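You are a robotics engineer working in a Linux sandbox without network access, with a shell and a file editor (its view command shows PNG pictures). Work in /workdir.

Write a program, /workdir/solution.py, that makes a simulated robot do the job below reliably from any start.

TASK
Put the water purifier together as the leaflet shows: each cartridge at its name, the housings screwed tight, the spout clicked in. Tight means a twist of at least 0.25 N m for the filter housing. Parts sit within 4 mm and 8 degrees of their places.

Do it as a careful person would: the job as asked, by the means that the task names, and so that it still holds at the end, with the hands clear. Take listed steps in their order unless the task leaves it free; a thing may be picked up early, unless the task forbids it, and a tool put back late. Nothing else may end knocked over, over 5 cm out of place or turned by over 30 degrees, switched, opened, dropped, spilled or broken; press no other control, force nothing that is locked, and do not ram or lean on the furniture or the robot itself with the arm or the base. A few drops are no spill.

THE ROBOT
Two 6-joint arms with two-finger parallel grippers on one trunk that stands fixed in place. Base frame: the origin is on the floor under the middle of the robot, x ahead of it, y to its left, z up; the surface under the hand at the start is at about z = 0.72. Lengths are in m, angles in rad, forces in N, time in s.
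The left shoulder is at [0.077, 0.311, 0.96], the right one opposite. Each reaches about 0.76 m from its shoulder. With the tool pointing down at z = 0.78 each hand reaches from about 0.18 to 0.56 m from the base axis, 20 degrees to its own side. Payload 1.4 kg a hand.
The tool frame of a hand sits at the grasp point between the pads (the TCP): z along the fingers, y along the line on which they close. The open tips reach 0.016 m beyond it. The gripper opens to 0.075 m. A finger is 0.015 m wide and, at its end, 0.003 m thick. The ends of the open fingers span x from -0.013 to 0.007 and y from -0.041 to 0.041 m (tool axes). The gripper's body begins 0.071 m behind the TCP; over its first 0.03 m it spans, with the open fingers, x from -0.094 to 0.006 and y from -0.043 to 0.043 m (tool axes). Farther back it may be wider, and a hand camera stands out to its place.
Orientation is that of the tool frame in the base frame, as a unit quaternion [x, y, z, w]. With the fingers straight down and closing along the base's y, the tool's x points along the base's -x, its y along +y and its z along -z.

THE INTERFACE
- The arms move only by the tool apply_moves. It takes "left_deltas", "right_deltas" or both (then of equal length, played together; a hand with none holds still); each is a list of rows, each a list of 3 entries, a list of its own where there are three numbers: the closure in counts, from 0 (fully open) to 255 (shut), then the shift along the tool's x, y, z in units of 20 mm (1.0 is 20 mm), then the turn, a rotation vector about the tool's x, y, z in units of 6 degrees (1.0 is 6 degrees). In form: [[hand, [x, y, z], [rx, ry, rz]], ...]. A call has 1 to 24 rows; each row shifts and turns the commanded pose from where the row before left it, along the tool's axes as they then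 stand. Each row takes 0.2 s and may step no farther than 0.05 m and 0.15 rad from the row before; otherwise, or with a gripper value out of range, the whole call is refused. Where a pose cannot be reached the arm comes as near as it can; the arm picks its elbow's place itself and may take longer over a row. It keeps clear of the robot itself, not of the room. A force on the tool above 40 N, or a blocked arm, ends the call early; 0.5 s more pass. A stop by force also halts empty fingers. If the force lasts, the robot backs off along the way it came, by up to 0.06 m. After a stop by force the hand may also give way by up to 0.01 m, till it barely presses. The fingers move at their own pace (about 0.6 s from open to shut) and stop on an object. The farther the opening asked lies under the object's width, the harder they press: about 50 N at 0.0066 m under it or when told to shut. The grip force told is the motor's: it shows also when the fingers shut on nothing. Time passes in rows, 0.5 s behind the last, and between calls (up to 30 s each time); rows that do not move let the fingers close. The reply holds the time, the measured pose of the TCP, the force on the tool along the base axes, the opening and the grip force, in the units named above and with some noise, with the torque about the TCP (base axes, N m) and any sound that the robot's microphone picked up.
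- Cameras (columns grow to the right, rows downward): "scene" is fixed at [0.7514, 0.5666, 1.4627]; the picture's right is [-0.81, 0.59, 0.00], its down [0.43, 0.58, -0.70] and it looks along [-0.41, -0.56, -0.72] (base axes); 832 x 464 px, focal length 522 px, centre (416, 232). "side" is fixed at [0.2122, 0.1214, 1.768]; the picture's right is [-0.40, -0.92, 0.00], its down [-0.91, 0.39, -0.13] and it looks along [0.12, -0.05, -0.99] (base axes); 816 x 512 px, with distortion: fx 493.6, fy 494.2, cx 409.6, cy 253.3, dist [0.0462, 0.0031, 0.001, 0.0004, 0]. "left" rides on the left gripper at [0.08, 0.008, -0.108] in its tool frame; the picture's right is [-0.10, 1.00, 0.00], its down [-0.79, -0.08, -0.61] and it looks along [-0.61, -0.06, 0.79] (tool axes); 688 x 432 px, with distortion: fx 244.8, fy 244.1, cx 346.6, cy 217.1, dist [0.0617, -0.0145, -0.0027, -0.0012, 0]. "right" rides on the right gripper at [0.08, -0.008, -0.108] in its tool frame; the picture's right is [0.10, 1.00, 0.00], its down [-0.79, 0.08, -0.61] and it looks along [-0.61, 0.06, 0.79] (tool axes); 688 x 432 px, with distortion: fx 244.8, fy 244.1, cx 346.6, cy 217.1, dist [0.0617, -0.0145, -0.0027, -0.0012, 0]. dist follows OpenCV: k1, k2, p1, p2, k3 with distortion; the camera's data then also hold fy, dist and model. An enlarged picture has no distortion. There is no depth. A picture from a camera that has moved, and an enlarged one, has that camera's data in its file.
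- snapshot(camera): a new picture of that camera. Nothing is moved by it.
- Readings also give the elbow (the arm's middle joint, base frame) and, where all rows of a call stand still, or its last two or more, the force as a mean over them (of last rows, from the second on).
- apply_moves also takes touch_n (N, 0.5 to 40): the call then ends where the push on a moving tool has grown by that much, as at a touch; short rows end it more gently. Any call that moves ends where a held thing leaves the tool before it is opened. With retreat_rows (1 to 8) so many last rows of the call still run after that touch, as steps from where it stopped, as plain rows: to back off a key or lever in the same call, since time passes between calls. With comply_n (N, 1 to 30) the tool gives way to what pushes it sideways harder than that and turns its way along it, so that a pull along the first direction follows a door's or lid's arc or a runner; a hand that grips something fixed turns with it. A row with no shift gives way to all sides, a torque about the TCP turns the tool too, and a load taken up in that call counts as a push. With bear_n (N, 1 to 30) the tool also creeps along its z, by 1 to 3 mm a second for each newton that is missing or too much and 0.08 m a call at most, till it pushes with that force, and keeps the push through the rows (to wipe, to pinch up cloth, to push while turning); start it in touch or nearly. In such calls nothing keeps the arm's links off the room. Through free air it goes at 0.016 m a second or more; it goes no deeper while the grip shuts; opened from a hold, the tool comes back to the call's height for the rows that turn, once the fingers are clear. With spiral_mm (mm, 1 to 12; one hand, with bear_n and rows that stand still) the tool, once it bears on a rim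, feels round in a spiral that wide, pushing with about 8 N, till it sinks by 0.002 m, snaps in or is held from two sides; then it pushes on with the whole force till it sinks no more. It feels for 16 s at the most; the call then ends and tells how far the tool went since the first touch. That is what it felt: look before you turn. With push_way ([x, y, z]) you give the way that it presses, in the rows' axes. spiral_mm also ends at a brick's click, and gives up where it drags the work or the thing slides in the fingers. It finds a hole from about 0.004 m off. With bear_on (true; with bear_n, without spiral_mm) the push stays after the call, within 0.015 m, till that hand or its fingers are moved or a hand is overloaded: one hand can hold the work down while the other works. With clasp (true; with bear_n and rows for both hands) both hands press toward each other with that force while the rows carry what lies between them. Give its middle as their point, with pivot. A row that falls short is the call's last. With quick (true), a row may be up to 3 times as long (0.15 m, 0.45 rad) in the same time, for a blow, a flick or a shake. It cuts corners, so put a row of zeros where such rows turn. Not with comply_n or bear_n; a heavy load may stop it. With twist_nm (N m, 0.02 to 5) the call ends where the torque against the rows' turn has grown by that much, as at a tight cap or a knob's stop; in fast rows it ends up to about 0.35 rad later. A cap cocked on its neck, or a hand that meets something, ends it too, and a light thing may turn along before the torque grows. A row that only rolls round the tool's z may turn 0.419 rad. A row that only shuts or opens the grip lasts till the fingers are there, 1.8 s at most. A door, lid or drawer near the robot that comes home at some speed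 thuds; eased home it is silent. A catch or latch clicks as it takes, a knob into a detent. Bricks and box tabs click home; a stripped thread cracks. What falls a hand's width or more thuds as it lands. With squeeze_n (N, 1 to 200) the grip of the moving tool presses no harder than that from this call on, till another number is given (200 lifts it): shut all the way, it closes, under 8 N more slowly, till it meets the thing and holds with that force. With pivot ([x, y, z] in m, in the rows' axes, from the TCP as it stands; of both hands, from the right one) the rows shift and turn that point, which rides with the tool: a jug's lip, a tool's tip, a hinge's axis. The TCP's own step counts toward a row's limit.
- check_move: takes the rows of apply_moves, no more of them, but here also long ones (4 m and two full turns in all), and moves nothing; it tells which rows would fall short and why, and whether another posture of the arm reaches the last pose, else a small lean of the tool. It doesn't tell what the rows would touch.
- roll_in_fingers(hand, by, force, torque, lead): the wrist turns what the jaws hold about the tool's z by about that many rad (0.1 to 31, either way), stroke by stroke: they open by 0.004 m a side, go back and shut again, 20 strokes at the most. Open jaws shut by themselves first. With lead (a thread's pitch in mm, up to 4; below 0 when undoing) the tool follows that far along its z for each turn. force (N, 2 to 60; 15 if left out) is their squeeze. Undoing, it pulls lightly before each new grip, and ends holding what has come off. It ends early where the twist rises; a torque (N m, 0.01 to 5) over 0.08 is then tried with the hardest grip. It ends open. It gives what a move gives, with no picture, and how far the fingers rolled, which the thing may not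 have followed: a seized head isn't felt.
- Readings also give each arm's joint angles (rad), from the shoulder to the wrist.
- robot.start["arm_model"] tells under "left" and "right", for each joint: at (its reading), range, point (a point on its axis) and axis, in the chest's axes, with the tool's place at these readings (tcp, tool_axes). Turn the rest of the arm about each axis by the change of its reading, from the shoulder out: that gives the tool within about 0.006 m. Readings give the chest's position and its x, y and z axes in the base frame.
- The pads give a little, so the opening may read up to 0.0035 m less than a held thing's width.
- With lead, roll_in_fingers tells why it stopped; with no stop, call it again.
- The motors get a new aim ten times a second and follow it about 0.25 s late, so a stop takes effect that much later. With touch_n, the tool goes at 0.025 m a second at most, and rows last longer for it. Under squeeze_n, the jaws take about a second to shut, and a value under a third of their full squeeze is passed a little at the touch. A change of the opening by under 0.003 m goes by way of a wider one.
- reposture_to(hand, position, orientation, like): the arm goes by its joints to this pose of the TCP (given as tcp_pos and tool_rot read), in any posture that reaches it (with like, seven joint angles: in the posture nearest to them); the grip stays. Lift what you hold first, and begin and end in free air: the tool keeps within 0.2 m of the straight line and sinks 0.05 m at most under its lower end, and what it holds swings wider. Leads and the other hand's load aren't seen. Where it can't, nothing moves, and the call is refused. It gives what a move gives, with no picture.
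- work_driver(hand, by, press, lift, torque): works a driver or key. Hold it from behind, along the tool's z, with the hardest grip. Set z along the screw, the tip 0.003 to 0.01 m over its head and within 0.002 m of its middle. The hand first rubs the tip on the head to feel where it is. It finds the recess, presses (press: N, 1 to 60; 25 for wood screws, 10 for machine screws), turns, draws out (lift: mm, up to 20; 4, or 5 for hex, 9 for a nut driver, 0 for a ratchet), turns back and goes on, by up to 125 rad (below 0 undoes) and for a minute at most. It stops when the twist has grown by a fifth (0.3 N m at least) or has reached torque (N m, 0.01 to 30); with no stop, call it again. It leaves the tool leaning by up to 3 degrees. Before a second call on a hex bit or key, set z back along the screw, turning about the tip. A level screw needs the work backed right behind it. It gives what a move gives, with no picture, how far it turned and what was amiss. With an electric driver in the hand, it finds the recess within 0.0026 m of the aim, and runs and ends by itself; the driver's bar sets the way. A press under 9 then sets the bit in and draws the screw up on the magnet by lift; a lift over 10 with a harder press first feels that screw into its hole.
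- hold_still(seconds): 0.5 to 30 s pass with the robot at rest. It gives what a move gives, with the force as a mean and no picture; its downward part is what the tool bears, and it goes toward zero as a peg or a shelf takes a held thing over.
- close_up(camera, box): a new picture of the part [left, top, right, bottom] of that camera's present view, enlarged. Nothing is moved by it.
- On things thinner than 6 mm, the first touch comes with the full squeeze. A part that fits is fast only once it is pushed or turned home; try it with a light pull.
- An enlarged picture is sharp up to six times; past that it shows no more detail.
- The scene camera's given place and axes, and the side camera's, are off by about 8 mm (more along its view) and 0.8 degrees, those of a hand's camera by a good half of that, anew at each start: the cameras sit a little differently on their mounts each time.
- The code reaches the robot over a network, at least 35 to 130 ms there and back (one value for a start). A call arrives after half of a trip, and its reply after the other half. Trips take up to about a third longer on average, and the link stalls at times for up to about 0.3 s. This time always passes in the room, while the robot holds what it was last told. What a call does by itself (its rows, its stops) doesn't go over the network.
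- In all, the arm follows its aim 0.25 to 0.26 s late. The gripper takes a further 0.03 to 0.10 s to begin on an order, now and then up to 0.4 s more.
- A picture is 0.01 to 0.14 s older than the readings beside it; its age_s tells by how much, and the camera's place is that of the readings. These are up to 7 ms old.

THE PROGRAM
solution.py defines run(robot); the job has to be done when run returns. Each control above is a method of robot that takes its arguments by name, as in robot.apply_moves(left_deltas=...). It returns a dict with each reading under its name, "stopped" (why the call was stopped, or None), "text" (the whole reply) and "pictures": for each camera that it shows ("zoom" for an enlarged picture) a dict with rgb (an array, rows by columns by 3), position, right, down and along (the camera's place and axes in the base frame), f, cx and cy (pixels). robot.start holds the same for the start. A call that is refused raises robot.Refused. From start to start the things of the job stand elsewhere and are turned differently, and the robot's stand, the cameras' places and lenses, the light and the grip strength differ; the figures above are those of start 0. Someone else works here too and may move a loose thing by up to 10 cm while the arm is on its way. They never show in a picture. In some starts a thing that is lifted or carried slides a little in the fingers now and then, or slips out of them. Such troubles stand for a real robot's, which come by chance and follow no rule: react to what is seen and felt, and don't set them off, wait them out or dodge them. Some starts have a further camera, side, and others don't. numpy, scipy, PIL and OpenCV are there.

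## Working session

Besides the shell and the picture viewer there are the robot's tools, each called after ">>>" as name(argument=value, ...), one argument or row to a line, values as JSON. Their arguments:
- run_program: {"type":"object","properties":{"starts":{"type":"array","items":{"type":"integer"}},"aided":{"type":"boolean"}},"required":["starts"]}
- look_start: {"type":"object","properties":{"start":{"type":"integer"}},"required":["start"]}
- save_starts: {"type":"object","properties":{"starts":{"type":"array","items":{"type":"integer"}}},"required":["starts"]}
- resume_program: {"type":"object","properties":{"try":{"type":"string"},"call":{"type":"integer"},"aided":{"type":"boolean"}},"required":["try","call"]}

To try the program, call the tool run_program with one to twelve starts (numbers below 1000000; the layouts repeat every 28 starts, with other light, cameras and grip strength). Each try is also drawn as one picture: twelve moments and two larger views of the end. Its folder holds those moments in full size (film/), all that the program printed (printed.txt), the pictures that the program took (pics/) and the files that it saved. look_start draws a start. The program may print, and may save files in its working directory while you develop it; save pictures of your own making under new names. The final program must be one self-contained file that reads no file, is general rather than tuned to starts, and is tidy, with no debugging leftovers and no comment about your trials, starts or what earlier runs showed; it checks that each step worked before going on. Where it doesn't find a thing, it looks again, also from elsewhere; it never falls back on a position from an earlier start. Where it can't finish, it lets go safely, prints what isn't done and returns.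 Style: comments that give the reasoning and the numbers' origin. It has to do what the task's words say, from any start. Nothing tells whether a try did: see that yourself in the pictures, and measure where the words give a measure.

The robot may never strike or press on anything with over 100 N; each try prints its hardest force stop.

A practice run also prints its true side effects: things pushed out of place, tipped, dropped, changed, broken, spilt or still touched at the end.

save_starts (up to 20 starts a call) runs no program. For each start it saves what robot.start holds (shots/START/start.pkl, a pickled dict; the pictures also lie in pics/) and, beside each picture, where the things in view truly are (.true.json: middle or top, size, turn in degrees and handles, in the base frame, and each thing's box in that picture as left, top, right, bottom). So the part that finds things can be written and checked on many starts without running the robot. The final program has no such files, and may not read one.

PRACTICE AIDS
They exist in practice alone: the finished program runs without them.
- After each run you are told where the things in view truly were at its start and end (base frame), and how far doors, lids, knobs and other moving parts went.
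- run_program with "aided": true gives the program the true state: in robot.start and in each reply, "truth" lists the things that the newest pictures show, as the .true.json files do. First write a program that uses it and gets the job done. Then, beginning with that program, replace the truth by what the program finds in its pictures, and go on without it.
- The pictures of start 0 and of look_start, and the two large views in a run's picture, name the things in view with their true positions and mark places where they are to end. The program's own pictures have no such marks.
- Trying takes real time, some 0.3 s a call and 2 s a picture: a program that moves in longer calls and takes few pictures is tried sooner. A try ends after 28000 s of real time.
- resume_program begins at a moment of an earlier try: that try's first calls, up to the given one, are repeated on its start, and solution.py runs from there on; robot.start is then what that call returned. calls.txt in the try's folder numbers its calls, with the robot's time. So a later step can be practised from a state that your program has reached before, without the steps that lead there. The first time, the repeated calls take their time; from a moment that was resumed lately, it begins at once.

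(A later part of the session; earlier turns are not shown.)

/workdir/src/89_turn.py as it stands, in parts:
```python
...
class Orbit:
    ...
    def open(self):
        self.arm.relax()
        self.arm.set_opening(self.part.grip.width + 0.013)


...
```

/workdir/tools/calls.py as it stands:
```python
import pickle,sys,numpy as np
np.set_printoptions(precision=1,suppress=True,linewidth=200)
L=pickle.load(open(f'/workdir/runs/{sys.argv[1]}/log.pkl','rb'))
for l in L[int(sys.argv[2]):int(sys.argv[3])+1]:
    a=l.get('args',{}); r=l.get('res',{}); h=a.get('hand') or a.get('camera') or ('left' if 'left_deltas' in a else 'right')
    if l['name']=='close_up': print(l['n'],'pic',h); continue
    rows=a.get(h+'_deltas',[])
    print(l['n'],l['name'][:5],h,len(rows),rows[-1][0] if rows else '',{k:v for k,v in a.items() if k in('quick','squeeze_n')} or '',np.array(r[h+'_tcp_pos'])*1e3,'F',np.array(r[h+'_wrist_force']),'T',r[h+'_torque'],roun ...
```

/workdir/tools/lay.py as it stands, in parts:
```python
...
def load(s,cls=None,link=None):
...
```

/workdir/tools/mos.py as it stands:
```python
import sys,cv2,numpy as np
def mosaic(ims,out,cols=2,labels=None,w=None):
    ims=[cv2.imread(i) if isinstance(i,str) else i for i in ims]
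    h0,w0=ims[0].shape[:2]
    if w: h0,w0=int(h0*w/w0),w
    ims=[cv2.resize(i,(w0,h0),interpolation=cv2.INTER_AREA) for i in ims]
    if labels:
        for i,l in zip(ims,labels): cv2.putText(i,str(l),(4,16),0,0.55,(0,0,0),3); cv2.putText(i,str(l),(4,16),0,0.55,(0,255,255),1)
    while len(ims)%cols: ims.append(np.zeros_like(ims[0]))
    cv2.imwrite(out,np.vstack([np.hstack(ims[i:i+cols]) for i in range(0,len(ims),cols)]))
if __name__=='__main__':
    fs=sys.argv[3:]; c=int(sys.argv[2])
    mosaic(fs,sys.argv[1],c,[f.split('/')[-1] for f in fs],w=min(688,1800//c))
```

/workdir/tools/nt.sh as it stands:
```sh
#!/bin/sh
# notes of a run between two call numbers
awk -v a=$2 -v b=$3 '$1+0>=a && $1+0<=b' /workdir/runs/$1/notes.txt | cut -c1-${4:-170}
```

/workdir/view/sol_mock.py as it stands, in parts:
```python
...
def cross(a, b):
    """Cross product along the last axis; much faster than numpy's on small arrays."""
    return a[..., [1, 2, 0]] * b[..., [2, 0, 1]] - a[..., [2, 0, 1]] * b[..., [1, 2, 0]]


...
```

```bash
cd /workdir; cat > tools/tm.py <<'E'
import pickle,sys
L=pickle.load(open(f'/workdir/runs/{sys.argv[1]}/log.pkl','rb')); name=sys.argv[2]; a,b=int(sys.argv[3]),int(sys.argv[4]); last=None; out=[]
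for l in L[a:b+1]:
    T=(l or {}).get('res',{}).get('truth') or []
    if isinstance(T,dict): T=[t for v in T.values() for t in v]
    c=sorted({(*[round(x*1e3) for x in t['centre']],round(t['yaw'])) for t in T if name in t['name']})
    if len(sys.argv)>5: c=[x for x in c if eval(sys.argv[5],dict(x=x[0],y=x[1],z=x[2]))]
    if c and c!=last: last=c; out.append('%d:%s'%(l['n'],' '.join(map(str,c)).replace(', ',' ')))
print(' '.join(out))
E
python3 tools/tm.py 030_start0 spout 740 810; python3 tools/tm.py 030_start10 spout 855 930;python3 tools/tm.py 030_start5 spout 640 730; python3 tools/calls.py 030_start10 911 925 | cut -c1-130; python3 tools/calls.py 030_start0 766 773 | cut -c1-130
```

```text
740:(457 -2 874 7) 741:(456 -4 867 7) 742:(456 -3 865 7) 743:(456 -4 854 7) 744:(456 -3 853 7) 756:(456 -5 853 8) 757:(455 -5 853 8) 759:(455 -4 853 8) 768:(458 -3 853 14) 771:(458 -3 853 15) 772:(459 -6 852 15) 788:(459 -6 853 12) 789:(458 -4 852 12) 792:(457 -3 853 12)
855:(477 26 861 -49) 856:(477 26 853 -49) 860:(478 26 853 -49) 873:(478 27 853 -49) 874:(481 24 853 -42) 892:(481 23 852 -40) 911:(482 24 853 -40) 918:(483 22 853 -36) 919:(485 21 853 -31) 925:(486 17 852 -30)
640:(313 73 854 37) 641:(313 73 853 37) 654:(323 83 853 71) 655:(330 96 853 109) 656:(345 107 856 137) 658:(344 107 856 136) 659:(351 108 853 141) 660:(355 108 852 140) 716:(354 108 852 140) 717:(352 109 852 140) 718:(352 109 853 145) 719:(351 110 853 147) 720:(339 114 853 -180) 721:(338 114 852 -179) 722:(338 113 852 -179) 724:(337 111 853 -179)
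911 apply right 20 184  [469.1   7.8 969.8] F [ 0.4 -0.6  2.4] T [-0.05, 0.07, -0.09] 21.3 snap 
912 repos right 0   [469.6   6.9 970.5] F [-0.2  0.3  1. ] T [0.01, 0.02, 0.0] 21.3  
913 pic right
914 apply right 12 184  [490.  41. 924.] F [-4.3 -5.  -0.3] T [-0.05, 0.08, 0.1] 21.2  
915 apply right 6 184  [494.7  47.4 913.7] F [-5.3 -4.4  0.1] T [-0.02, 0.09, 0.06] 21.2  
916 apply right 2 184 {'quick': True} [494.9  46.4 915.3] F [ 0.4  0.4 -0.3] T [-0.02, 0.02, 0.01] 21.2  
917 apply right 2 184 {'quick': True} [494.6  45.  914.5] F [-1.3 -0.6 -0.9] T [0.04, -0.02, -0.02] 21.2  
918 apply right 2 255 {'squeeze_n': 50} [494.4  45.8 914.8] F [0.6 0.1 0.8] T [0.02, -0.02, -0.05] 7.7 pop 
919 apply right 5 255  [494.9  44.3 912.2] F [-4.5 -2.7  4.3] T [0.01, 0.05, -0.12] 7.7 snap 
920 apply right 1 255  [495.6  44.2 914.1] F [-3.9 -1.8  0.7] T [0.05, -0.02, -0.06] 7.7  
921 apply right 1 255  [495.8  44.2 914.4] F [-1.6 -1.1 -0.4] T [0.03, 0.01, -0.03] 7.7  
922 apply right 2 184 {'squeeze_n': 200} [495.9  44.1 914.5] F [-1.3 -0.8 -0.3] T [-0.05, 0.0, 0.0] 21.0  
923 apply right 10 184  [474.7  -0.7 968.9] F [5.8 4.  0.5] T [-0.02, -0.06, -0.08] 21.0  
924 pic right
925 apply right 19 184  [ 323.8 -407.8 1011.1] F [ 3.6 -0.8  2.4] T [0.0, -0.05, 0.06] 21.0 pop 
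766 apply left 5 184  [453.   19.5 904. ] F [-5.1  3.9  0. ] T [0.04, 0.08, -0.04] 21.4  
767 apply left 2 184 {'quick': True} [454.   19.6 905.2] F [ 1.9 -0.9 -0.1] T [-0.02, 0.0, -0.01] 21.4  
768 apply left 2 255 {'squeeze_n': 50} [452.3  19.6 905.1] F [-2.3  1.1 -0.1] T [0.02, -0.02, -0.01] 7.8 pop 
769 apply left 6 255  [451.   19.3 904.9] F [ 4.1 -1.1  3.5] T [-0.1, -0.32, -0.6] 7.9 snap 
770 apply left 1 255  [451.4  19.3 905.2] F [2.1 0.2 2.2] T [-0.1, -0.24, -0.14] 7.9  
771 apply left 1 255  [451.3  19.3 905.3] F [ 1.7 -0.4 -0.2] T [-0.01, 0.0, -0.02] 7.9 pop 
772 apply left 2 184 {'squeeze_n': 200} [451.6  19.7 905.3] F [ 1.5 -1.5  0.4] T [0.03, 0.0, 0.0] 20.7  
773 apply left 10 184  [438.1  56.  969.2] F [ 0.1 -1.2 -2.8] T [0.0, -0.07, 0.06] 20.7  
```

```bash
cd /workdir; grep -n "=====\|TROUBLE" runs/030_start4/notes.txt | cut -d: -f2 | tail -9; python3 tools/tm.py 030_start4 plug 300 912 'y>-70 and z>0' | cut -c1-900
```

```text
404 ===== fit the housing at neck 1 626.8
529 TROUBLE the housing does not come to rest over its place
583 ===== tighten the housing at neck 1 868.5
653 ===== fit the housing at neck 2 1053
685 ===== tighten the housing at neck 2 1113
758 ===== fit the housing at neck 3 1302
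815 ===== tighten the housing at neck 3 1421
882 ===== click the spout in 1598
911 ===== turn the spout to the front 1645
300:(460 -30 852 -137) (537 266 732 -176) (570 -51 733 9) 307:(460 -30 852 -137) (537 266 732 -176) (571 -51 734 8) 308:(460 -30 852 -137) (537 266 732 -176) (573 -50 799 8) 309:(460 -30 852 -137) (537 266 732 -176) 357:(460 -30 852 -137) (538 266 732 -174) 358:(460 -30 852 -137) (541 266 776 -174) 359:(460 -30 852 -137) 412:(451 -21 856 -140) 413:(452 -22 856 -140) 414:(452 -22 856 -139) 416:(447 -11 860 -141) 417:(417 52 741 173)
```

```bash
cd /workdir; sh tools/nt.sh 030_start4 404 432 130 | grep -v "travel\|surprise\|wall"; python3 tools/tm.py 030_start4 housing 404 432 'y>-100' | cut -c1-600;  python3 tools/tm.py 030_start4 sediment 200 432 'y<0' | cut -c1-600; grep -n "SITS end\|ALIGN end\|PUSH end" runs/030_start4/notes.txt | cut -d: -f2| head -20; ls runs/030_start4/fit_04[0-2]*
```

```text
404 observe base (0.75 153)
404 observe end plug (0.91 68)
404 examine end plug ((0.9065 1 0 -92)) 1 [ 0.44  -0.204  0.854] [-0. -0.  1.]
404 SITS end plug [ 0.  -0.4  1.1] [ 0.74 -0.38]
404 SITS end plug [ 0.  -0.4  1.1] [ 0.74 -0.38]
404 ===== fit the housing at neck 1 626.8
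404 PLAN housing 0.3476 right 20 True [ 0.446 -0.036  0.76 ] 1 0
407 observe housing (0.88 300)
409 settle [ 0.34  -0.742  0.846] -> [ 0.34  -0.742  0.846] [ 0.193 -0.026 -0.057] 0
410 gripped housing 0.0503 25.6
414 observe base (0.83 25)
415 held housing (0.67 161 4.9 [ 21.4  51.1 -25.    8.   -4.    4.6])
418 settle [ 0.9 -3.2  1.7] -> [ 0.257 -0.077  0.331] [ 0.331  0.024 -0.403] 2
419 held housing (0.68 144 0.6 [ 2.1 -5.9 -2.3 -1.1  0.2 -0.2])
423 settle [0.901 0.592 0.955] -> [0.8 0.6 1.1] [ 0.432 -0.33  -0.008] 4
424 PUSH housing -0.07 [-2.1 -0.9 69.7] [6.2 3.7 1.1]
425 PUSH housing -0.012 [-1.6 -0.7 11.5] [1.1 0.4 2.7]
412:(469 -44 928 -27) 416:(460 -33 935 -28) 417:(458 -29 934 -27) 418:(459 -29 935 -28) 420:(457 -30 934 -28) 421:(458 -30 934 -28) 423:(459 -29 935 -28) 424:(457 -30 888 -27) 425:(458 -30 833 -27) 426:(460 -29 828 -27)
200:(460 -29 800 -101) 412:(457 -27 801 -100) 416:(458 -26 801 -100) 417:(460 -29 800 -101)
283 ALIGN end plug [1.6 0.1] 4.204 [-0.346 -0.193] 2
285 ALIGN end plug [-0.348  0.624] 4.746 [-0.02  -0.115] 2
288 ALIGN end plug [-0.154  0.396] 4.897 [-0.094 -0.158] 2
293 ALIGN end plug [ 0.027 -0.361] 1.565 [-0.031  0.115] 2
294 PUSH end plug 0.012 [  0.8   0.2 -10.5] [ 3.1 -3.9  0.9]
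295 PUSH end plug 0.0125 [  0.5   0.3 -10.8] [ 2.1 -2.5  1.7]
299 SITS end plug [ 1.5  1.7 -2.1] [-0.181 -0.629]
299 SITS end plug [ 1.5  1.7 -2.1] [-0.181 -0.629]
320 ALIGN end plug [ 0.354 -0.797] 3.736 [1.3 0.6] 1
324 ALIGN end plug [-1.3 -0.9] 4.922 [1.8 0.7] 1
331 ALIGN end plug [-0.222 -0.397] 3.233 [-0.775 -0.602] 1
337 ALIGN end plug [0.721 0.708] 3.207 [-0.97  -0.524] 2
342 ALIGN end plug [0.259 0.132] 3.304 [-0.825 -0.543] 2
343 PUSH end plug 0.012 [ 0.2  0.6 -9.9] [0.4 0.1 2.6]
344 PUSH end plug 0.0125 [  0.5  -0.5 -11. ] [-0.5 -0.6  1.9]
348 SITS end plug [-0.4 -0.6 -1. ] [-0.365  0.024]
348 SITS end plug [-0.4 -0.6 -1. ] [-0.365  0.024]
371 ALIGN end plug [ 1.6 -0.2] 3.773 [ 0.236 -0.244] 2
375 ALIGN end plug [-0.212  0.953] 3.671 [ 0.463 -0.314] 2
379 ALIGN end plug [-0.654  0.188] 4.442 [ 0.461 -0.006] 2
runs/030_start4/fit_0401.jpg
runs/030_start4/fit_0404.jpg
runs/030_start4/fit_0407.jpg
runs/030_start4/fit_0414.jpg
runs/030_start4/fit_0415.jpg
runs/030_start4/fit_0419.jpg
```

```bash
cd /workdir; python3 tools/calls.py 030_start4 411 413 | cut -c1-110; grep "^41[0-2] travel" runs/030_start4/notes.txt; echo; grep "=====\|TROUBLE\|PLAN hou\|SOUND" runs/030_start9/notes.txt | tail -32 | cut -c1-100; python3 tools/tm.py 030_start9 plug 400 1100 'x<500' | cut -c1-500
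```

```text
411 apply right 12 255  [ 586.4 -221.8  893.4] F [-0.4 -1.  -4. ] T [0.04, -0.08, 0.04] 50.3  
412 apply right 13 255  [463.7 -29.5 996.1] F [ 3.5  0.3 -0.1] T [-0.08, -0.12, 0.05] 50.0  
413 repos right 0   [464.5 -30.9 995.5] F [ 0.4  0.5 -0.8] T [-0.02, -0.01, 0.0] 50.0  
411 travel right 2 3 1 [ 0.443 -0.038  0.984]

286 ===== fit the end plug at neck 1 424.3
315 ===== fit the end plug at neck 2 469.4
351 ===== fit the end plug at neck 3 524.2
401 ===== fit the housing at neck 1 590
401 PLAN housing 1.196 right 30 True [ 0.572 -0.098  0.76 ] 1 0
416 TROUBLE the housing has slipped in the fingers
416 PLAN housing 1.453 right 30 False [ 0.516 -0.22   0.72 ] 1 0
426 PLAN housing 1.342 right 40 True [ 0.572 -0.098  0.76 ] 1 0
429 TROUBLE the housing is not where it was
450 PLAN housing 1.534 right 40 True [ 0.572 -0.097  0.76 ] 1 0
487 ===== tighten the housing at neck 1 767.8
593 ===== fit the housing at neck 2 999.8
593 PLAN housing 0.5586 right 20 True [ 0.489 -0.085  0.76 ] 1 0
632 TROUBLE the housing is not to be seen
703 PLAN housing 0.7997 right 20 True [ 0.488 -0.085  0.76 ] 1 0
744 ===== tighten the housing at neck 2 1293
820 ===== fit the housing at neck 3 1505
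820 PLAN housing 4.701 right 105 False [ 0.233 -0.011  0.747] -0.01222 0
837 PLAN housing 2.043 left 60 False [ 0.444 -0.244  0.72 ] 1 0
854 PLAN housing 0.2673 right 20 True [ 0.406 -0.074  0.76 ] 1 0
888 TROUBLE the housing is not to be seen
954 PLAN housing 0.4829 right 20 True [ 0.407 -0.073  0.76 ] 1 0
963 SOUND (heard: thud)
967 TROUBLE the housing has slipped in the fingers
967 PLAN housing 1.313 right 20 False [ 0.388 -0.22   0.72 ] 1 0
997 PLAN housing 0.4075 right 20 True [ 0.406 -0.074  0.76 ] 1 0
1024 ===== tighten the housing at neck 3 1976
1099 ===== click the spout in 2177
1127 SOUND (heard: snap)
1131 ===== turn the spout to the front 2232
1160 TROUBLE the base is not where it was
1170 TROUBLE the base is not where it was
400:(413 -69 852 87) (496 -80 852 -140) 483:(413 -70 852 86) (496 -81 852 -140) 532:(413 -70 853 86) (496 -81 853 -140) 533:(413 -70 852 86) (496 -81 853 -140) 534:(413 -70 852 86) (496 -81 852 -140) 584:(413 -70 852 86) (496 -82 852 -140) 621:(413 -70 852 86) (494 -83 853 -140) 713:(413 -70 852 86) (496 -82 852 -140) 727:(413 -70 852 86) (496 -81 852 -140) 738:(412 -70 852 86) (496 -81 852 -140) 794:(412 -71 853 86) (496 -82 853 -140) 795:(412 -70 853 86) (496 -81 853 -140) 796:(412 -70 853 86)
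```

```bash
cd /workdir; sh tools/nt.sh 030_start9 409 416 130 | grep -v "travel\|surprise\|wall"; sh tools/nt.sh 030_start9 618 632 130 | grep -v "travel\|surprise\|wall"; python3 tools/tm.py 030_start9 housing 600 745 'y>-120 and x<540 and x>450' | cut -c1-700; ls runs/030_start9/fit_041* runs/030_start9/fit_06[23]*
```

```text
409 settle [-0.5 -1.  -2.2] -> [ 0.837 -0.862 -0.869] [ 0.414 -0.152  0.158] 2
410 gripped housing 0.0509 26.1
414 observe base (0.84 21)
415 held housing None
416 held housing None
416 TROUBLE the housing has slipped in the fingers
416 PLAN housing 1.453 right 30 False [ 0.516 -0.22   0.72 ] 1 0
618 held housing (0.75 174 1.5 [ 0.7  1.  -1.   0.3  0.1 -0.4])
618 observe base (1 25)
618 ALIGN housing [-0.561 -0.132] 2.779 [0.858 0.008] 2
619 PUSH housing 0.01 [-2.9  0.2 -1.3] [4.8 1.8 3.7]
623 observe base None
623 observe housing (0.74 258)
623 examine housing ((0.739 1 0 172)) 1 [ 0.489 -0.085  0.828] [ 0. -0.  1.]
627 observe base (0.74 165)
627 observe housing None
627 examine housing ((0 0 0 172)) 1 [ 0.489 -0.085  0.828] [ 0. -0.  1.]
632 observe base (0.71 172)
632 observe housing None
632 examine housing ((0 0 0 172)) 1 [ 0.489 -0.085  0.828] [ 0. -0.  1.]
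632 TROUBLE the housing is not to be seen
601:(498 -85 944 -95) 605:(496 -84 948 -95) 607:(495 -84 948 -95) 608:(497 -82 947 -95) 609:(495 -83 947 -95) 610:(493 -84 896 -95) 611:(495 -83 842 -95) 612:(496 -82 830 -95) 613:(496 -82 834 -95) 616:(495 -83 834 -95) 617:(496 -83 834 -95) 619:(493 -84 830 -95) 621:(491 -85 829 -95) 712:(491 -84 829 -95) 713:(490 -85 948 -95) 714:(495 -88 947 -43) 718:(497 -83 943 -43) 719:(494 -83 946 -43) 720:(495 -83 946 -43) 722:(494 -84 946 -43) 724:(495 -83 946 -43) 725:(496 -83 900 -43) 726:(496 -82 841 -43) 727:(496 -82 828 -42) 728:(496 -82 829 -42) 729:(497 -81 833 -42) 734:(495 -82 835 -42) 735:(495 -83 835 -42) 736:(496 -82 835 -42) 738:(496 -82 828 -42)
runs/030_start9/fit_0414.jpg
runs/030_start9/fit_0415.jpg
runs/030_start9/fit_0416.jpg
runs/030_start9/fit_0419.jpg
runs/030_start9/fit_0623.jpg
runs/030_start9/fit_0627.jpg
runs/030_start9/fit_0632.jpg
```

```bash
cd /workdir; python3 tools/mos.py view/a.png 2 runs/030_start9/fit_0415.jpg runs/030_start9/fit_0416.jpg runs/030_start9/fit_0623.jpg runs/030_start9/fit_0627.jpg runs/030_start4/fit_0415.jpg runs/030_start4/fit_0419.jpg
```

```text
(no output)
```

View /workdir/view/a.png

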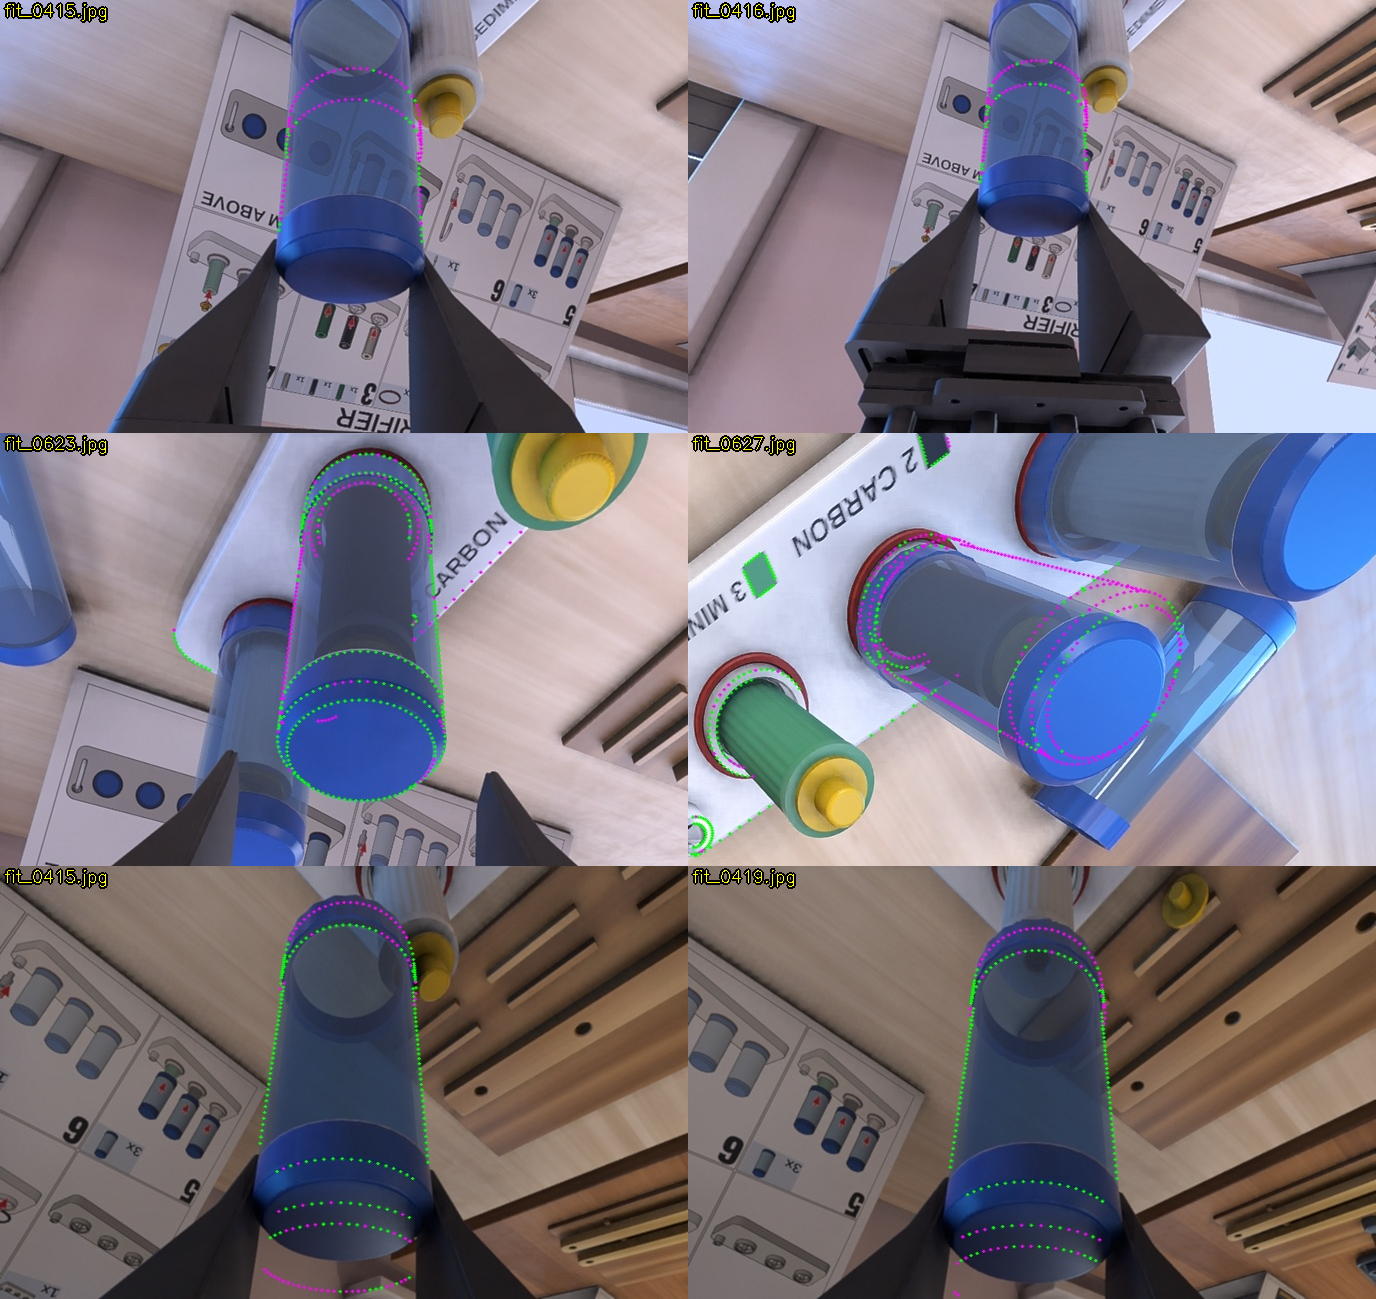

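```bash
cd /workdir; cat > tools/slide.py <<'E'
import pickle,sys,numpy as np
from scipy.spatial.transform import Rotation as R
for run in sys.argv[1:]:
    L=pickle.load(open(f'/workdir/runs/{run}/log.pkl','rb')); out=[]; cur={}
    def T(l):
        T=l.get('res',{}).get('truth') or []
        return [t for v in T.values() for t in v] if isinstance(T,dict) else T
    for l in L:
        r=l.get('res',{}); a=l.get('args',{})
        if 'left_tcp_pos' not in r or l['name']=='start': continue
        for h in('left','right'):
            shut=r[h+'_finger_force']>8; p=np.array(r[h+'_tcp_pos']); Rm=R.from_quat(r[h+'_tool_rot']).as_matrix()
            if shut and h not in cur:
                c=[(np.linalg.norm(np.array(t['centre'])-p),t['name'],t['centre']) for t in T(l) if any(k in t['name'] for k in('ring','cartridge','plug','housing','spout')) and 'board' not in t['name']]
                w=r[h+'_opening']; kind='spout' if w<.01 else 'plug' if w<.02 else 'cartridge' if w<.04 else 'housing' if w<.0525 else 'ring'
                c=[x for x in c if kind in x[1]]
                if c: d,n,ce=min(c); cur[h]=dict(n=n,rel=Rm.T@(ce-p),at=l['n'],p=p,seq=[],f=r[h+'_finger_force'])
            elif shut:
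                k=cur[h]; c=[Rm.T@(np.array(t['centre'])-p)-k['rel'] for t in T(l) if t['name']==k['n']]
                if c:
                    d=min(c,key=np.linalg.norm); k['seq'].append((l['n'],np.linalg.norm(d)*1e3,np.linalg.norm(p-k['p'])))
            elif h in cur:
                k=cur.pop(h); s=[x for x in k['seq'] if x[1]<75]
                if s and max(x[2] for x in s)>.03 and np.median([x[1] for x in s[-6:]])>7:
                    last=0; j=[]
                    for n,d,_ in s:
                        if abs(d-last)>4: j.append('%d:%.0f'%(n,d)); last=d
                    out.append('%s@%d[%s]'%(k['n'].split()[-1][:4],k['at'],' '.join(j[:4])))
    print(run[4:],' '.join(out))
E
python3 tools/slide.py $(ls runs | grep ^030)
```

```text
start0 ring@93[95:10] cart@121[123:9] cart@154[156:7] cart@182[184:7] hous@388[390:14] hous@504[506:15] hous@609[611:15] spou@710[712:16]
start1 ring@106[108:7]
start10 cart@119[121:9] hous@416[417:20 419:24]
start11 ring@125[127:15] ring@148[150:13] cart@178[180:8] cart@237[239:8] plug@326[328:10 350:5] plug@396[398:15] hous@445[447:13] hous@558[560:10] hous@696[698:19 703:34 708:38] hous@883[885:20]
start12 ring@30[32:12] ring@58[60:9] ring@102[104:9] cart@200[202:10] plug@340[342:12] hous@372[374:9] hous@499[501:9] hous@515[517:9] hous@662[664:14] hous@680[682:9] hous@698[700:10] spou@805[807:10]
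start2 cart@179[181:9] hous@605[607:7] spou@705[707:8] spou@746[747:8 748:13]
start3 ring@79[81:7] ring@115[117:9] cart@143[145:11] cart@174[176:13] cart@207[209:17] plug@353[355:9] hous@668[670:10]
start4 ring@117[119:10] cart@179[180:14] cart@236[238:19] plug@307[309:8] plug@357[359:12] hous@410[412:25 531:17] hous@549[551:14] hous@659[661:10] hous@766[768:13] spou@888[890:19]
start5 hous@522[524:13] spou@621[623:11]
start7 cart@229[231:7] plug@344[346:11] hous@592[593:32]
start8 hous@305[307:5] hous@415[417:10] hous@538[540:5]
start9 ring@171[173:6] cart@208[210:7] cart@238[240:9] cart@266[268:9] plug@324[326:8] plug@359[361:10] hous@410[412:62] hous@827[829:9] hous@844[846:22] hous@862[864:5 873:10] hous@961[962:22 963:26] hous@1003[1005:7] spou@1105[1107:12] spou@1140[1141:13]
```

```bash
cd /workdir; cat > tools/hp.py <<'E'
import pickle,sys,re,numpy as np
np.set_printoptions(precision=1,suppress=True,linewidth=200,floatmode='fixed')
def T(l):
    T=l.get('res',{}).get('truth') or []
    return [t for v in T.values() for t in v] if isinstance(T,dict) else T
for run in sys.argv[1:]:
    L=pickle.load(open(f'/workdir/runs/{run}/log.pkl','rb')); N=open(f'/workdir/runs/{run}/notes.txt').read().split('\n'); al=None
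    for i,t in enumerate(N):
        if ' ALIGN housing' in t: al=t
        if ' PUSH housing 0.01 ' in t:
            n=int(t.split()[0]); a=int(al.split()[0]); h='left' if 'left_deltas' in L[n]['args'] else 'right'; p=np.array(L[n]['res'][h+'_tcp_pos'])
            def near(k,name,z=0):
                for j in range(k,k-60,-1):
                    c=[np.array(x['centre']) for x in T(L[j]) if name in x['name'] and np.hypot(*(np.array(x['centre'])-p)[:2])<.035]
                    if c: return c[0]
                return np.full(3,np.nan)
            # the neck: from the base
            b=[x for j in range(n,n-200,-1) for x in T(L[j]) if x['name']=='purifier base'][0]; c,s=np.cos(np.radians(b['yaw'])),np.sin(np.radians(b['yaw']))
            necks=[np.array(b['centre'][:2])+[c*x-s*.008,s*x+c*.008] for x in(-.098,-.014,.07)]; neck=np.append(min(necks,key=lambda k:np.hypot(*(k-p[:2]))),.828)
            r=(neck-[.06,.3 if h=='left' else -.3,0])*[1,1,0]; far=np.linalg.norm(r); r/=far; R=np.array([r,np.cross([0,0,1],r),[0,0,1]])
            f=lambda k:R@(near(k,'filter housing')-neck)*1e3
            v=lambda x:np.array(re.findall(r'\[([^\]]*)\]',x)[0].split(),float)
            sits=next((x for x in N[i:i+14] if 'SITS' in x or 'TROUBLE' in x),'')
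            print(run[9:],n,h[0],'%.2f'%far,'al',f(a),'push',f(n),'seen',R@v(t),'rel',f(n+3),'| %.0f'%np.hypot(*f(n+3)[:2]),'T' if 'TROUBLE' in sits or not sits else '')
E
python3 tools/hp.py $(ls runs | grep ^030)
```

```text
0 410 r 0.45 al [-0.9 -0.4  6.0] push [-0.2  0.3  0.0] seen [ 1.6  0.1 -3.4] rel [-0.2  0.3  0.0] | 0 
0 518 r 0.37 al [-1.8 -0.6  9.0] push [-2.5  0.1  2.0] seen [-2.3  1.9 -2.9] rel [ 3.9 -1.6  1.0] | 4 
0 625 r 0.29 al [ 0.9 -0.2 10.0] push [ 0.9 -0.2  0.0] seen [ 1.0 -0.2 -4.1] rel [ 0.9 -0.2  0.0] | 1 
1 423 r 0.37 al [-0.8  0.2  8.0] push [-3.1  0.4  2.0] seen [-2.2 -1.0 -2.5] rel [0.5 0.6 0.0] | 1 
1 541 r 0.30 al [-1.1 -0.1  8.0] push [0.3 0.1 0.0] seen [ 3.0 -0.3 -4.1] rel [0.3 0.1 0.0] | 0 T
1 588 r 0.30 al [-0.5  0.7  7.0] push [-4.1  1.0  2.0] seen [-2.7  1.1 -2.5] rel [-4.1  1.0  2.0] | 4 T
1 619 r 0.30 al [-0.5  0.7  9.0] push [-4.1  1.0  2.0] seen [-2.1 -0.5 -2.6] rel [-4.1  1.0  2.0] | 4 T
1 650 r 0.30 al [0.3 0.1 8.0] push [-3.3  0.4  2.0] seen [-2.5 -0.2 -2.6] rel [-4.7  0.2  2.0] | 5 T
1 684 r 0.30 al [0.3 0.1 7.0] push [-1.9  0.6  2.0] seen [-2.2  0.8 -1.3] rel [0.3 0.1 0.0] | 0 T
1 724 r 0.29 al [-0.6  0.2  7.0] push [-0.6  0.2  0.0] seen [ 0.3  0.9 -2.9] rel [-0.6  0.2  0.0] | 1 T
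1 758 r 0.29 al [ 0.2 -0.4  7.0] push [ 0.2 -0.4  0.0] seen [-0.4  0.7 -3.0] rel [ 0.2 -0.4  0.0] | 0 T
1 793 r 0.28 al [ 0.4 -0.3  7.0] push [-2.6  0.7  2.0] seen [-3.1  1.8 -1.1] rel [-4.8  1.2  1.0] | 5 T
1 1025 r 0.22 al [0.2 1.1 7.0] push [-3.4  0.7  2.0] seen [-4.0  0.1 -2.6] rel [-4.0  1.5  1.0] | 4 
10 462 l 0.46 al [-0.7  0.2  5.0] push [-3.5  0.7  2.0] seen [-2.8  0.4 -2.1] rel [0.1 0.7 0.0] | 1 
10 583 l 0.37 al [-0.2  0.5  7.0] push [-2.4  0.3  2.0] seen [-2.2  0.8 -2.0] rel [ 0.4 -0.3  0.0] | 0 
10 707 l 0.29 al [0.9 0.1 6.0] push [-2.4  1.5  2.0] seen [-2.6  0.6 -1.4] rel [ 0.0 -0.5  0.0] | 0 
11 464 r 0.46 al [-1.1 -0.1  8.0] push [-6.1 -0.4  2.0] seen [-3.0 -0.6 -1.8] rel [-5.2 -1.0  1.0] | 5 
11 577 r 0.41 al [ 1.0  1.9 11.0] push [-3.5  1.8  2.0] seen [-5.0  0.9 -4.6] rel [-5.3  2.7  2.0] | 6 
11 614 r 0.41 al [-0.3 -0.8  8.0] push [-3.4 -0.4  2.0] seen [-2.7 -1.7 -3.6] rel [-4.8 -0.9  2.0] | 5 T
11 922 r 0.36 al [-0.0  0.0  8.0] push [-2.2 -0.5  2.0] seen [-2.5 -0.8 -2.8] rel [-3.4  3.0  2.0] | 5 T
11 1169 r 0.36 al [0.7 2.9 9.0] push [-2.5  2.7  2.0] seen [-1.7  0.2 -3.3] rel [-3.7  2.0  2.0] | 4 
11 1200 r 0.36 al [0.4 0.8 9.0] push [ 0.1 -0.2  0.0] seen [ 0.1 -2.0 -5.2] rel [ 0.1 -0.2  0.0] | 0 T
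11 1236 r 0.36 al [-0.3  2.0  8.0] push [-3.5  1.8  2.0] seen [-2.2  0.6 -3.7] rel [-3.5  1.8  1.0] | 4 
12 389 r 0.55 al [ 1.3 -0.7  6.0] push [ 0.4 -0.2  0.0] seen [ 0.3  1.2 -2.4] rel [ 0.4 -0.2  0.0] | 0 
12 529 r 0.51 al [ 0.8 -1.1  7.0] push [-2.0  0.0  2.0] seen [-1.9  0.1 -2.8] rel [-5.2  0.2  2.0] | 5 
12 565 r 0.51 al [ 0.8 -1.1  8.0] push [-0.2 -0.7  0.0] seen [ 1.4  1.8 -3.0] rel [-0.2 -0.7  0.0] | 1 
12 723 r 0.47 al [-1.3 -0.3  8.0] push [-0.1  0.5  0.0] seen [ 1.2  1.1 -4.5] rel [-0.1  0.5  0.0] | 0 
2 391 r 0.52 al [-0.3  0.5  6.0] push [-0.3  0.5  0.0] seen [ 2.2  0.3 -2.2] rel [-0.3  0.5  0.0] | 1 
2 516 r 0.46 al [-1.4  1.0  9.0] push [-0.0  1.1  3.0] seen [ 0.9  1.7 -1.8] rel [ 0.1 -0.3  0.0] | 0 
2 621 r 0.41 al [-1.7 -0.8  6.0] push [ 0.4 -0.2  0.0] seen [ 2.8 -1.0 -3.2] rel [ 0.4 -0.2  0.0] | 0 
3 408 r 0.58 al [ 0.5 -0.0  5.0] push [ 0.5 -0.0  0.0] seen [ 0.0  1.1 -3.3] rel [ 0.5 -0.0  0.0] | 1 
3 551 r 0.51 al [-0.2 -1.0  6.0] push [-1.0 -0.4  1.0] seen [ 1.8  0.6 -1.5] rel [-0.4  0.4  0.0] | 1 
3 708 l 0.45 al [ 0.2 -1.2  7.0] push [0.3 0.2 0.0] seen [ 0.4  1.1 -3.8] rel [0.3 0.2 0.0] | 0 
3 742 l 0.45 al [ 1.6 -1.3  6.0] push [0.3 0.2 0.0] seen [ 0.9 -0.6 -2.3] rel [0.3 0.2 0.0] | 0 
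4 579 r 0.48 al [ 1.7 -1.1  8.0] push [-2.0 -1.1  2.0] seen [-1.8  0.9 -0.7] rel [ 0.8 -0.6  0.0] | 1 
4 679 r 0.44 al [-1.3 -0.5 10.0] push [-2.2 -0.1  2.0] seen [-2.0  0.3 -3.6] rel [0.0 0.0 0.0] | 0 
4 806 r 0.41 al [-1.2 -0.7  8.0] push [0.0 0.0 0.0] seen [ 0.6  1.2 -4.5] rel [0.0 0.0 0.0] | 0 
5 330 r 0.51 al [0.7 0.0 6.0] push [-0.7 -0.3  0.0] seen [ 0.2 -1.0 -2.6] rel [-0.7 -0.3  0.0] | 1 
5 441 r 0.49 al [-0.4  0.1  7.0] push [-3.2 -0.0  2.0] seen [-2.1 -0.7 -0.6] rel [-0.4  0.1  0.0] | 0 
5 539 r 0.48 al [ 0.6 -0.4  6.0] push [0.0 0.4 0.0] seen [ 1.9  0.7 -2.2] rel [0.0 0.4 0.0] | 0 
7 396 r 0.49 al [ 0.3 -0.9  6.0] push [0.3 0.5 0.0] seen [-0.1  1.3 -2.0] rel [0.3 0.5 0.0] | 1 
7 536 r 0.44 al [-1.6 -0.6  9.0] push [-4.4 -1.0  2.0] seen [-3.3  0.0 -3.0] rel [-4.6  0.4  2.0] | 5 
7 574 r 0.44 al [-0.2 -0.4  7.0] push [-3.8 -0.2  2.0] seen [-2.6  1.1 -1.7] rel [-6.0  0.1  2.0] | 6 T
7 631 r 0.44 al [-0.4  1.0  7.0] push [-4.0  1.2  2.0] seen [-3.4  0.5 -1.5] rel [-4.8  1.7  2.0] | 5 
7 671 r 0.44 al [-1.2  1.6  9.0] push [0.4 0.5 0.0] seen [ 2.2 -2.1 -3.9] rel [0.4 0.5 0.0] | 1 
7 774 r 0.39 al [-1.3 -0.1  7.0] push [0.1 0.4 0.0] seen [ 1.5  1.3 -3.8] rel [0.1 0.4 0.0] | 0 
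8 326 r 0.48 al [ 1.5 -1.3  6.0] push [ 0.7 -0.6  0.0] seen [ 1.5  0.7 -1.8] rel [ 0.7 -0.6  0.0] | 1 
8 453 l 0.40 al [-1.9  0.4  6.0] push [-0.5 -0.0  0.0] seen [ 1.4 -1.6 -3.9] rel [-0.5 -0.0  0.0] | 1 
8 572 l 0.36 al [0.1 0.8 8.0] push [-3.1  0.8  2.0] seen [-3.0 -0.2 -2.6] rel [-4.1  0.5  1.0] | 4 T
9 483 r 0.56 al [ 2.1 -0.2  5.0] push [0.3 0.5 0.0] seen [-0.0  0.2 -3.4] rel [-0.1 -0.4  0.0] | 0 
9 619 r 0.49 al [-0.3 -1.1  6.0] push [-3.4 -0.7  2.0] seen [-2.5  1.5 -1.3] rel [-5.6 -0.7  1.0] | 6 T
9 738 r 0.49 al [ 0.2 -0.2  7.0] push [ 0.2 -0.2  0.0] seen [ 2.0 -1.3 -3.1] rel [ 0.2 -0.2  0.0] | 0 
9 877 r 0.42 al [-0.1 -0.9  4.0] push [ 4.4 -1.4  2.0] seen [10.8 -3.2  2.5] rel [ 4.4 -1.4  2.0] | 5 T
9 1020 r 0.42 al [1.0 0.8 9.0] push [ 0.5 -0.1  0.0] seen [-0.1 -0.3 -4.4] rel [ 0.5 -0.1  0.0] | 0 
```

```bash
cd /workdir; for r in "1 541 560" "1 684 692" "1 724 732" "1 758 765" "3 708 722" "11 1200 1215" "7 536 545"; do set -- $r; echo S$1; sh tools/nt.sh 030_start$1 $2 $3 90 | grep "SITS\|observe\|TROUBLE\|surprise" | uniq | cut -d' ' -f1- | tr '\n' ';' | sed 's/observe //g; s/  */ /g' | cut -c1-620; echo; done
```

```text
S1
545 base None;545 housing (0.73 249);547 base (0.74 130);547 surprise 3.9 shift [0.1 2.7 1.5];547 housing None;551 base (0.69 171);551 surprise 2.8 shift [-2.2 0.7 0.6];551 housing (0.87 312);551 SITS housing [ 0.5 -1. -3.3] [ 0.379 -0.965];555 housing (0.73 245);555 surprise 7.4 shift [0.727 0.797 0.808];

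S1
688 base None;688 housing (0.73 255);690 base (0.73 148);690 surprise 2.6 shift [-0.58 0.798 -0.582];690 housing None;

S1
728 base None;728 housing (0.72 250);730 base (0.69 144);730 surprise 3.9 shift [-0.5 0.7 -1.2];730 housing None;

S1
762 base None;762 housing (0.74 256);764 base None;764 housing None;

S3
712 base (0.77 180);712 surprise 2.4 shift [ 0.1 1.5 -0.7];712 housing (0.69 239);715 base (0.65 112);715 surprise 4 shift [0.1 1.3 1.9];715 housing (0.77 273);715 SITS housing [-0.2 -0.1 -3.1] [ 0.204 -0.899];719 base (0.92 126);719 surprise 1.6 shift [-0.738 -0.153 0.468];719 housing None;719 SITS housing [-0.2 -0.1 -3.1] [ 0.122 -0.914];722 housing (0.84 288);722 surprise 7.8 shift [1.9 1.3 0.2];

S11
1204 base (0.67 143);1204 surprise 6 shift [0.504 0.197 0.103];1204 housing None;1207 base None;1207 housing None;1209 base (0.71 149);1209 surprise 2.8 shift [-1.1 -0. -1.3];1209 housing (0.73 226);1209 SITS housing [-0.2 0.3 -2.8] [-0.336 0.614];1212 housing (0.78 283);1212 surprise 5.8 shift [-1. -0.8 0.5];

S7
540 base (0.65 83);540 surprise 6.2 shift [-1. 0.5 3. ];540 housing (0.69 243);544 base (0.67 153);544 surprise 2.2 shift [0.6 2.4 1.2];544 housing (0.76 261);544 SITS housing [ 5.2 -2.8 -2.2] [ 0.524 -0.069];
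```

```bash
cd /workdir; python3 tools/mos.py view/a.png 2 runs/030_start1/fit_0545.jpg runs/030_start1/fit_0690.jpg runs/030_start1/fit_0764.jpg runs/030_start11/fit_1207.jpg; sed -n 74,156p src/20_shapes.py; sed -n 236,345p src/20_shapes.py
```

```text
class Lathe:
    """A stack of cylinders (radius, bottom, top) with chamfered rims; z = 0 is its foot.

    outline is the colour step across its outline; marks are circles (radius, height) drawn on it,
    details those that show only in a close view. plain is the share of its edge points at which a
    good fit finds an edge.
    """

    bore, plain = 0.0, 0.85

    def __init__(self, solids, chamfers, outline, marks=(), details=()):
        self.solids, self.chamfers, self.outline, self.marks, self.details = solids, chamfers, outline, marks, details
        self.radius, self.height = max(solid[0] for solid in solids), solids[-1][2]
        self.middle, self.reach = Z * self.height / 2, math.hypot(self.radius, self.height / 2)

    def blocks(self, at):
        return [block(at, 0, 0, bottom, top, radius) for radius, bottom, top in self.solids]

    def distance(self, eye):
        return length(eye - self.middle)

    def screens(self, at):
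        """What hides other things in a picture."""
        return [(at, self.solids, self.bore)]

    def balls(self):
        inset = min(0.6 * self.radius, self.height / 2)
        heights = np.linspace(inset, self.height - inset, math.ceil(self.height / self.radius))
        return np.array([[0, 0, z, self.radius] for z in heights])

    def stance(self, tilt, yaw, floor):
        """Its pose at rest on a floor, with the axis tilted towards the heading yaw and the middle over the origin."""
        rot = about_z(yaw) @ about_y(tilt)
        lowest = min(z * math.cos(tilt) - radius * math.sin(tilt) for radius, *ends in self.solids for z in ends)
        return pose(rot, Z * (floor - lowest) - rot @ self.middle * [1, 1, 0])

    def probes(self):
        """Points well inside it, and points just outside."""
        inside, outside = [], [[-0.012 * Z, (self.height + 0.012) * Z]]
        for z in np.linspace(0.005, self.height - 0.005, 4):
            radius = next(radius for radius, bottom, top in self.solids if z <= top)
            inside.append(circle(0.6 * radius, z, 1)[0][::3])
            outside.append(circle(radius + 0.011, z, 1)[0][::2])
        return np.vstack(inside), np.vstack(outside)

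    def edges(self, eye, spacing):
        parts = []
        for (radius, bottom, top), chamfer in zip(self.solids, self.chamfers):
            found = [rim(eye, spacing, radius, height, chamfer, up) for height, up in ((bottom, -1), (top, 1))
                     if (radius, height) not in self.marks]
            if top - bottom > 0.005:
                found += [(edge, True) for edge in flanks(eye, radius, bottom + 0.001, top - 0.001, spacing)]
            for edge, grazed in found:
                clear = ~pierces(eye, edge[0] + 0.0012 * edge[2], self.solids, 0, 9)
                parts.append((edge, self.outline, grazed & clear))
        for radius, height in [*self.marks, *self.details * (spacing < CLOSE)]:
            edge = circle(radius, height, spacing)
            off = 0.0003 * edge[2] + Z * 0.0003 * np.sign(height - self.middle[2])
            parts.append((edge, ANY_STEP, ~pierces(eye, edge[0] + off, self.solids, 0, 1)))
        return joined(parts)


class Hoop(Lathe):
    """A seal ring: its bore is part of its outline."""

    def __init__(self, bore, *arguments):
        super().__init__(*arguments)
        self.bore = bore

    def balls(self):
        return np.column_stack([circle(self.bore - 0.003, self.height / 2, 1)[0], [0.008] * 10])

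    def probes(self):
        return (circle((self.bore + self.radius) / 2, self.height / 2, 0.01)[0],
                np.vstack([circle(radius, self.height / 2, 1)[0] for radius in (0.012, 0.04)]))

    def edges(self, eye, spacing):
        rims = [rim(eye, spacing, radius, height, self.chamfers[0], up, outward)
                for radius, outward in ((self.radius, 1), (self.bore, -1))
                for height, up in ((0, -1), (self.height, 1))]
        return joined([(edge, self.outline, grazed) for edge, grazed in rims])
    half_length, half_width, corner, bevel, top = 0.1397, 0.0547, 0.0186, 0.0029, 0.03
    necks = [(-0.098, 0.008), (-0.014, 0.008), (0.07, 0.008)]
    neck_radius, neck_bore, neck_chamfer, neck_top, neck_floor = 0.02352, 0.01935, 0.001, 0.044, 0.0311
    peg_radius, peg_top = 0.005, 0.05
    socket, socket_radius, socket_bore, socket_top = (0.1219, 0.032), 0.0095, 0.00607, 0.0499
    squares, square_half = [(-0.04495, -0.03995), (0.03905, -0.03995)], (0.0052, 0.00683)
    middle, reach, plain = Z * top, 0.15, 0.85
    to_wood = unit([0.5, -0.1, -0.85])

    def distance(self, eye):
        return 1.4 * abs(eye[2] - self.top)

    def screens(self, at):
        posts = [(centre, self.neck_radius, self.neck_top) for centre in self.necks]
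        posts.append((self.socket, self.socket_radius, self.socket_top))
        return [(at @ upright(*centre, 0), [(radius, self.top, top)], 0) for centre, radius, top in posts]

    def blocks(self, at):
        slab = block(at, self.half_length - self.corner, self.half_width - self.corner, 0, self.top, self.corner)
        return [slab] + [block(where, 0, 0, low, high, radius) for where, [(radius, low, high)], _ in self.screens(at)]

    def neck_edges(self, eye, spacing):
        """Edges of a neck at the origin. Its chamfer and inner parts count only in a close view."""
        close = spacing < CLOSE
        lighter = ANY_STEP if close else LIGHTER
        points, tangents, out = circle(self.neck_bore + self.neck_chamfer, self.neck_top, spacing)
        slope = self.neck_chamfer * (out + Z)
        shown = (unit(eye - points) * (Z - out)).sum(1) * self.neck_chamfer / spacing
        wide = shown > 0.6
        parts = [(circle(self.neck_radius, self.neck_top, spacing), -lighter, ALL),
                 ((points - slope * ((shown > 0) & ~wide)[:, None] / 2, tangents, out), lighter, ALL),
                 ((points - slope, tangents, out), ANY_STEP, wide)]
        if close:
            wall, peg = [(self.neck_radius, 0, self.neck_top)], [(self.peg_radius + 0.0005, 0, self.peg_top)]
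            floor = circle(self.neck_bore, self.neck_floor, spacing)
            parts.append((floor, ANY_STEP, ~pierces(eye, floor[0] - 0.0005 * floor[2], wall, 0, 1, self.neck_bore)
                          & ~pierces(eye, floor[0], peg, 0, 1)))
            parts += [(edge, ANY_STEP, ~pierces(eye, edge[0], wall, 0, 1, self.neck_bore))
                      for edge in flanks(eye, self.peg_radius, self.neck_floor + 0.003, self.peg_top - 0.003, spacing)]
            parts += [(edge, ANY_STEP, ALL)
                      for edge in flanks(eye, self.neck_radius, self.top + 0.003, self.neck_top - 0.001, spacing)]
        return parts

    def edges(self, eye, spacing):
        parts = []
        for centre in np.column_stack([self.necks, np.zeros(3)]):
            for (points, *ways), step, keep in self.neck_edges(eye - centre, spacing):
                parts.append(((points + centre, *ways), step, keep))
        for radius in (self.socket_radius, self.socket_bore):
            parts.append((circle(radius, self.socket_top, spacing / 2, self.socket), ANY_STEP, ALL))
        for (x, y), way in itertools.product(self.squares, (-1, 1)):
            middle, wide, deep = np.array([x, y, self.top]), X * self.square_half[0], Y * self.square_half[1]
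            for out, along in ((wide * way, deep * 0.8), (deep * way, wide * 0.8)):
                parts.append((line(middle + out - along, middle + out + along, unit(out), spacing / 2), LIGHTER, ALL))
        # The far sides of the top show against the table; the near ones fade into the wall.
        long, wide = self.half_length - self.corner, self.half_width - self.corner
        points, tangents, out = circle(self.corner, 0, spacing)
        border = [(points + np.sign(out) * [long, wide, 0], tangents, out)]
        for way in (-1, 1):
            border.append(line([-long, way * self.half_width, 0], [long, way * self.half_width, 0], way * Y, spacing))
            border.append(line([way * self.half_length, -wide, 0], [way * self.half_length, wide, 0], way * X, spacing))
        for points, tangents, out in border:
            core = points - out * self.bevel + Z * (self.top - self.bevel)
            sideways, above = ((eye - core) * out).sum(1), eye[2] - self.top
            normals = unit(out * above - Z * sideways[:, None])
            parts.append(((core + self.bevel * normals, tangents, normals), self.to_wood, sideways < 0))
        return joined(parts)


class Leaflet:
    """An A3 sheet that leans back on a stand; origin in the middle of its lower edge, y to the back."""

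    sheet, radius = pose(about_x(-0.468)), 0.2

    def blocks(self, at):
        return [block(at @ self.sheet @ pose(at=Y * 0.04), 0.21, 0.04, -0.02, 0.302, 0.004)]

    def probes(self):
        """The drawings of its two rows of panels; its blank lower strip and the table beside it."""
        drawings = [[x + dx, 0, z] for x in (-0.152, -0.051, 0.051, 0.152) for dx in (-0.025, 0, 0.025)
                    for z in (0.055, 0.08, 0.19)]
        blank = [[x, 0, z] for x in (-0.235, 0.235) for z in (0.03, 0.055, 0.08)] + [
            [x, 0, z] for x in (-0.03, 0.07, 0.13, 0.17) for z in (0.022, 0.115)]
        return carry(self.sheet, drawings), np.vstack([carry(self.sheet, blank), line([-0.2, -0.02, 0], [0.2, -0.02, 0], Z, 0.04)[0]])


class Fingers:
    """Both fingers in the tool frame; y counts outwards from a finger's pad."""

    outer = np.array([[0.006, 0.002, 0.0145], [0.006, 0.007, -0.0123], [0.0061, 0.0224, -0.0488]])
    inner = np.array([[-0.0023, -0.0002, 0.0156], [-0.0122, -0.0004, 0.0069], [-0.0428, 0.0013, -0.0287]])
    end = np.array([[0.005, 0.0003, 0.0154], [0.005, 0.0013, 0.0154]])
    root = np.array([[0.006, 0.0245, -0.062], [0.006, 0.0245, -0.072], [-0.03, 0.024, -0.08], [-0.08, 0.002, -0.062]])
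    middle = np.zeros(3)

    def __init__(self, opening):
        self.opening = opening

    def distance(self, eye):
        return length(eye)

    def placed(self, points, way):
        return (points + Y * self.opening / 2) * [1, way, 1]

    def edges(self, eye, spacing):
        parts = []
        for way in (-1, 1):
            for points, normal in ((self.outer, Y * way), (self.inner, -X - Y * way), (self.end, Z)):
                points = self.placed(points, way)
                for start, end in zip(points, points[1:]):
```

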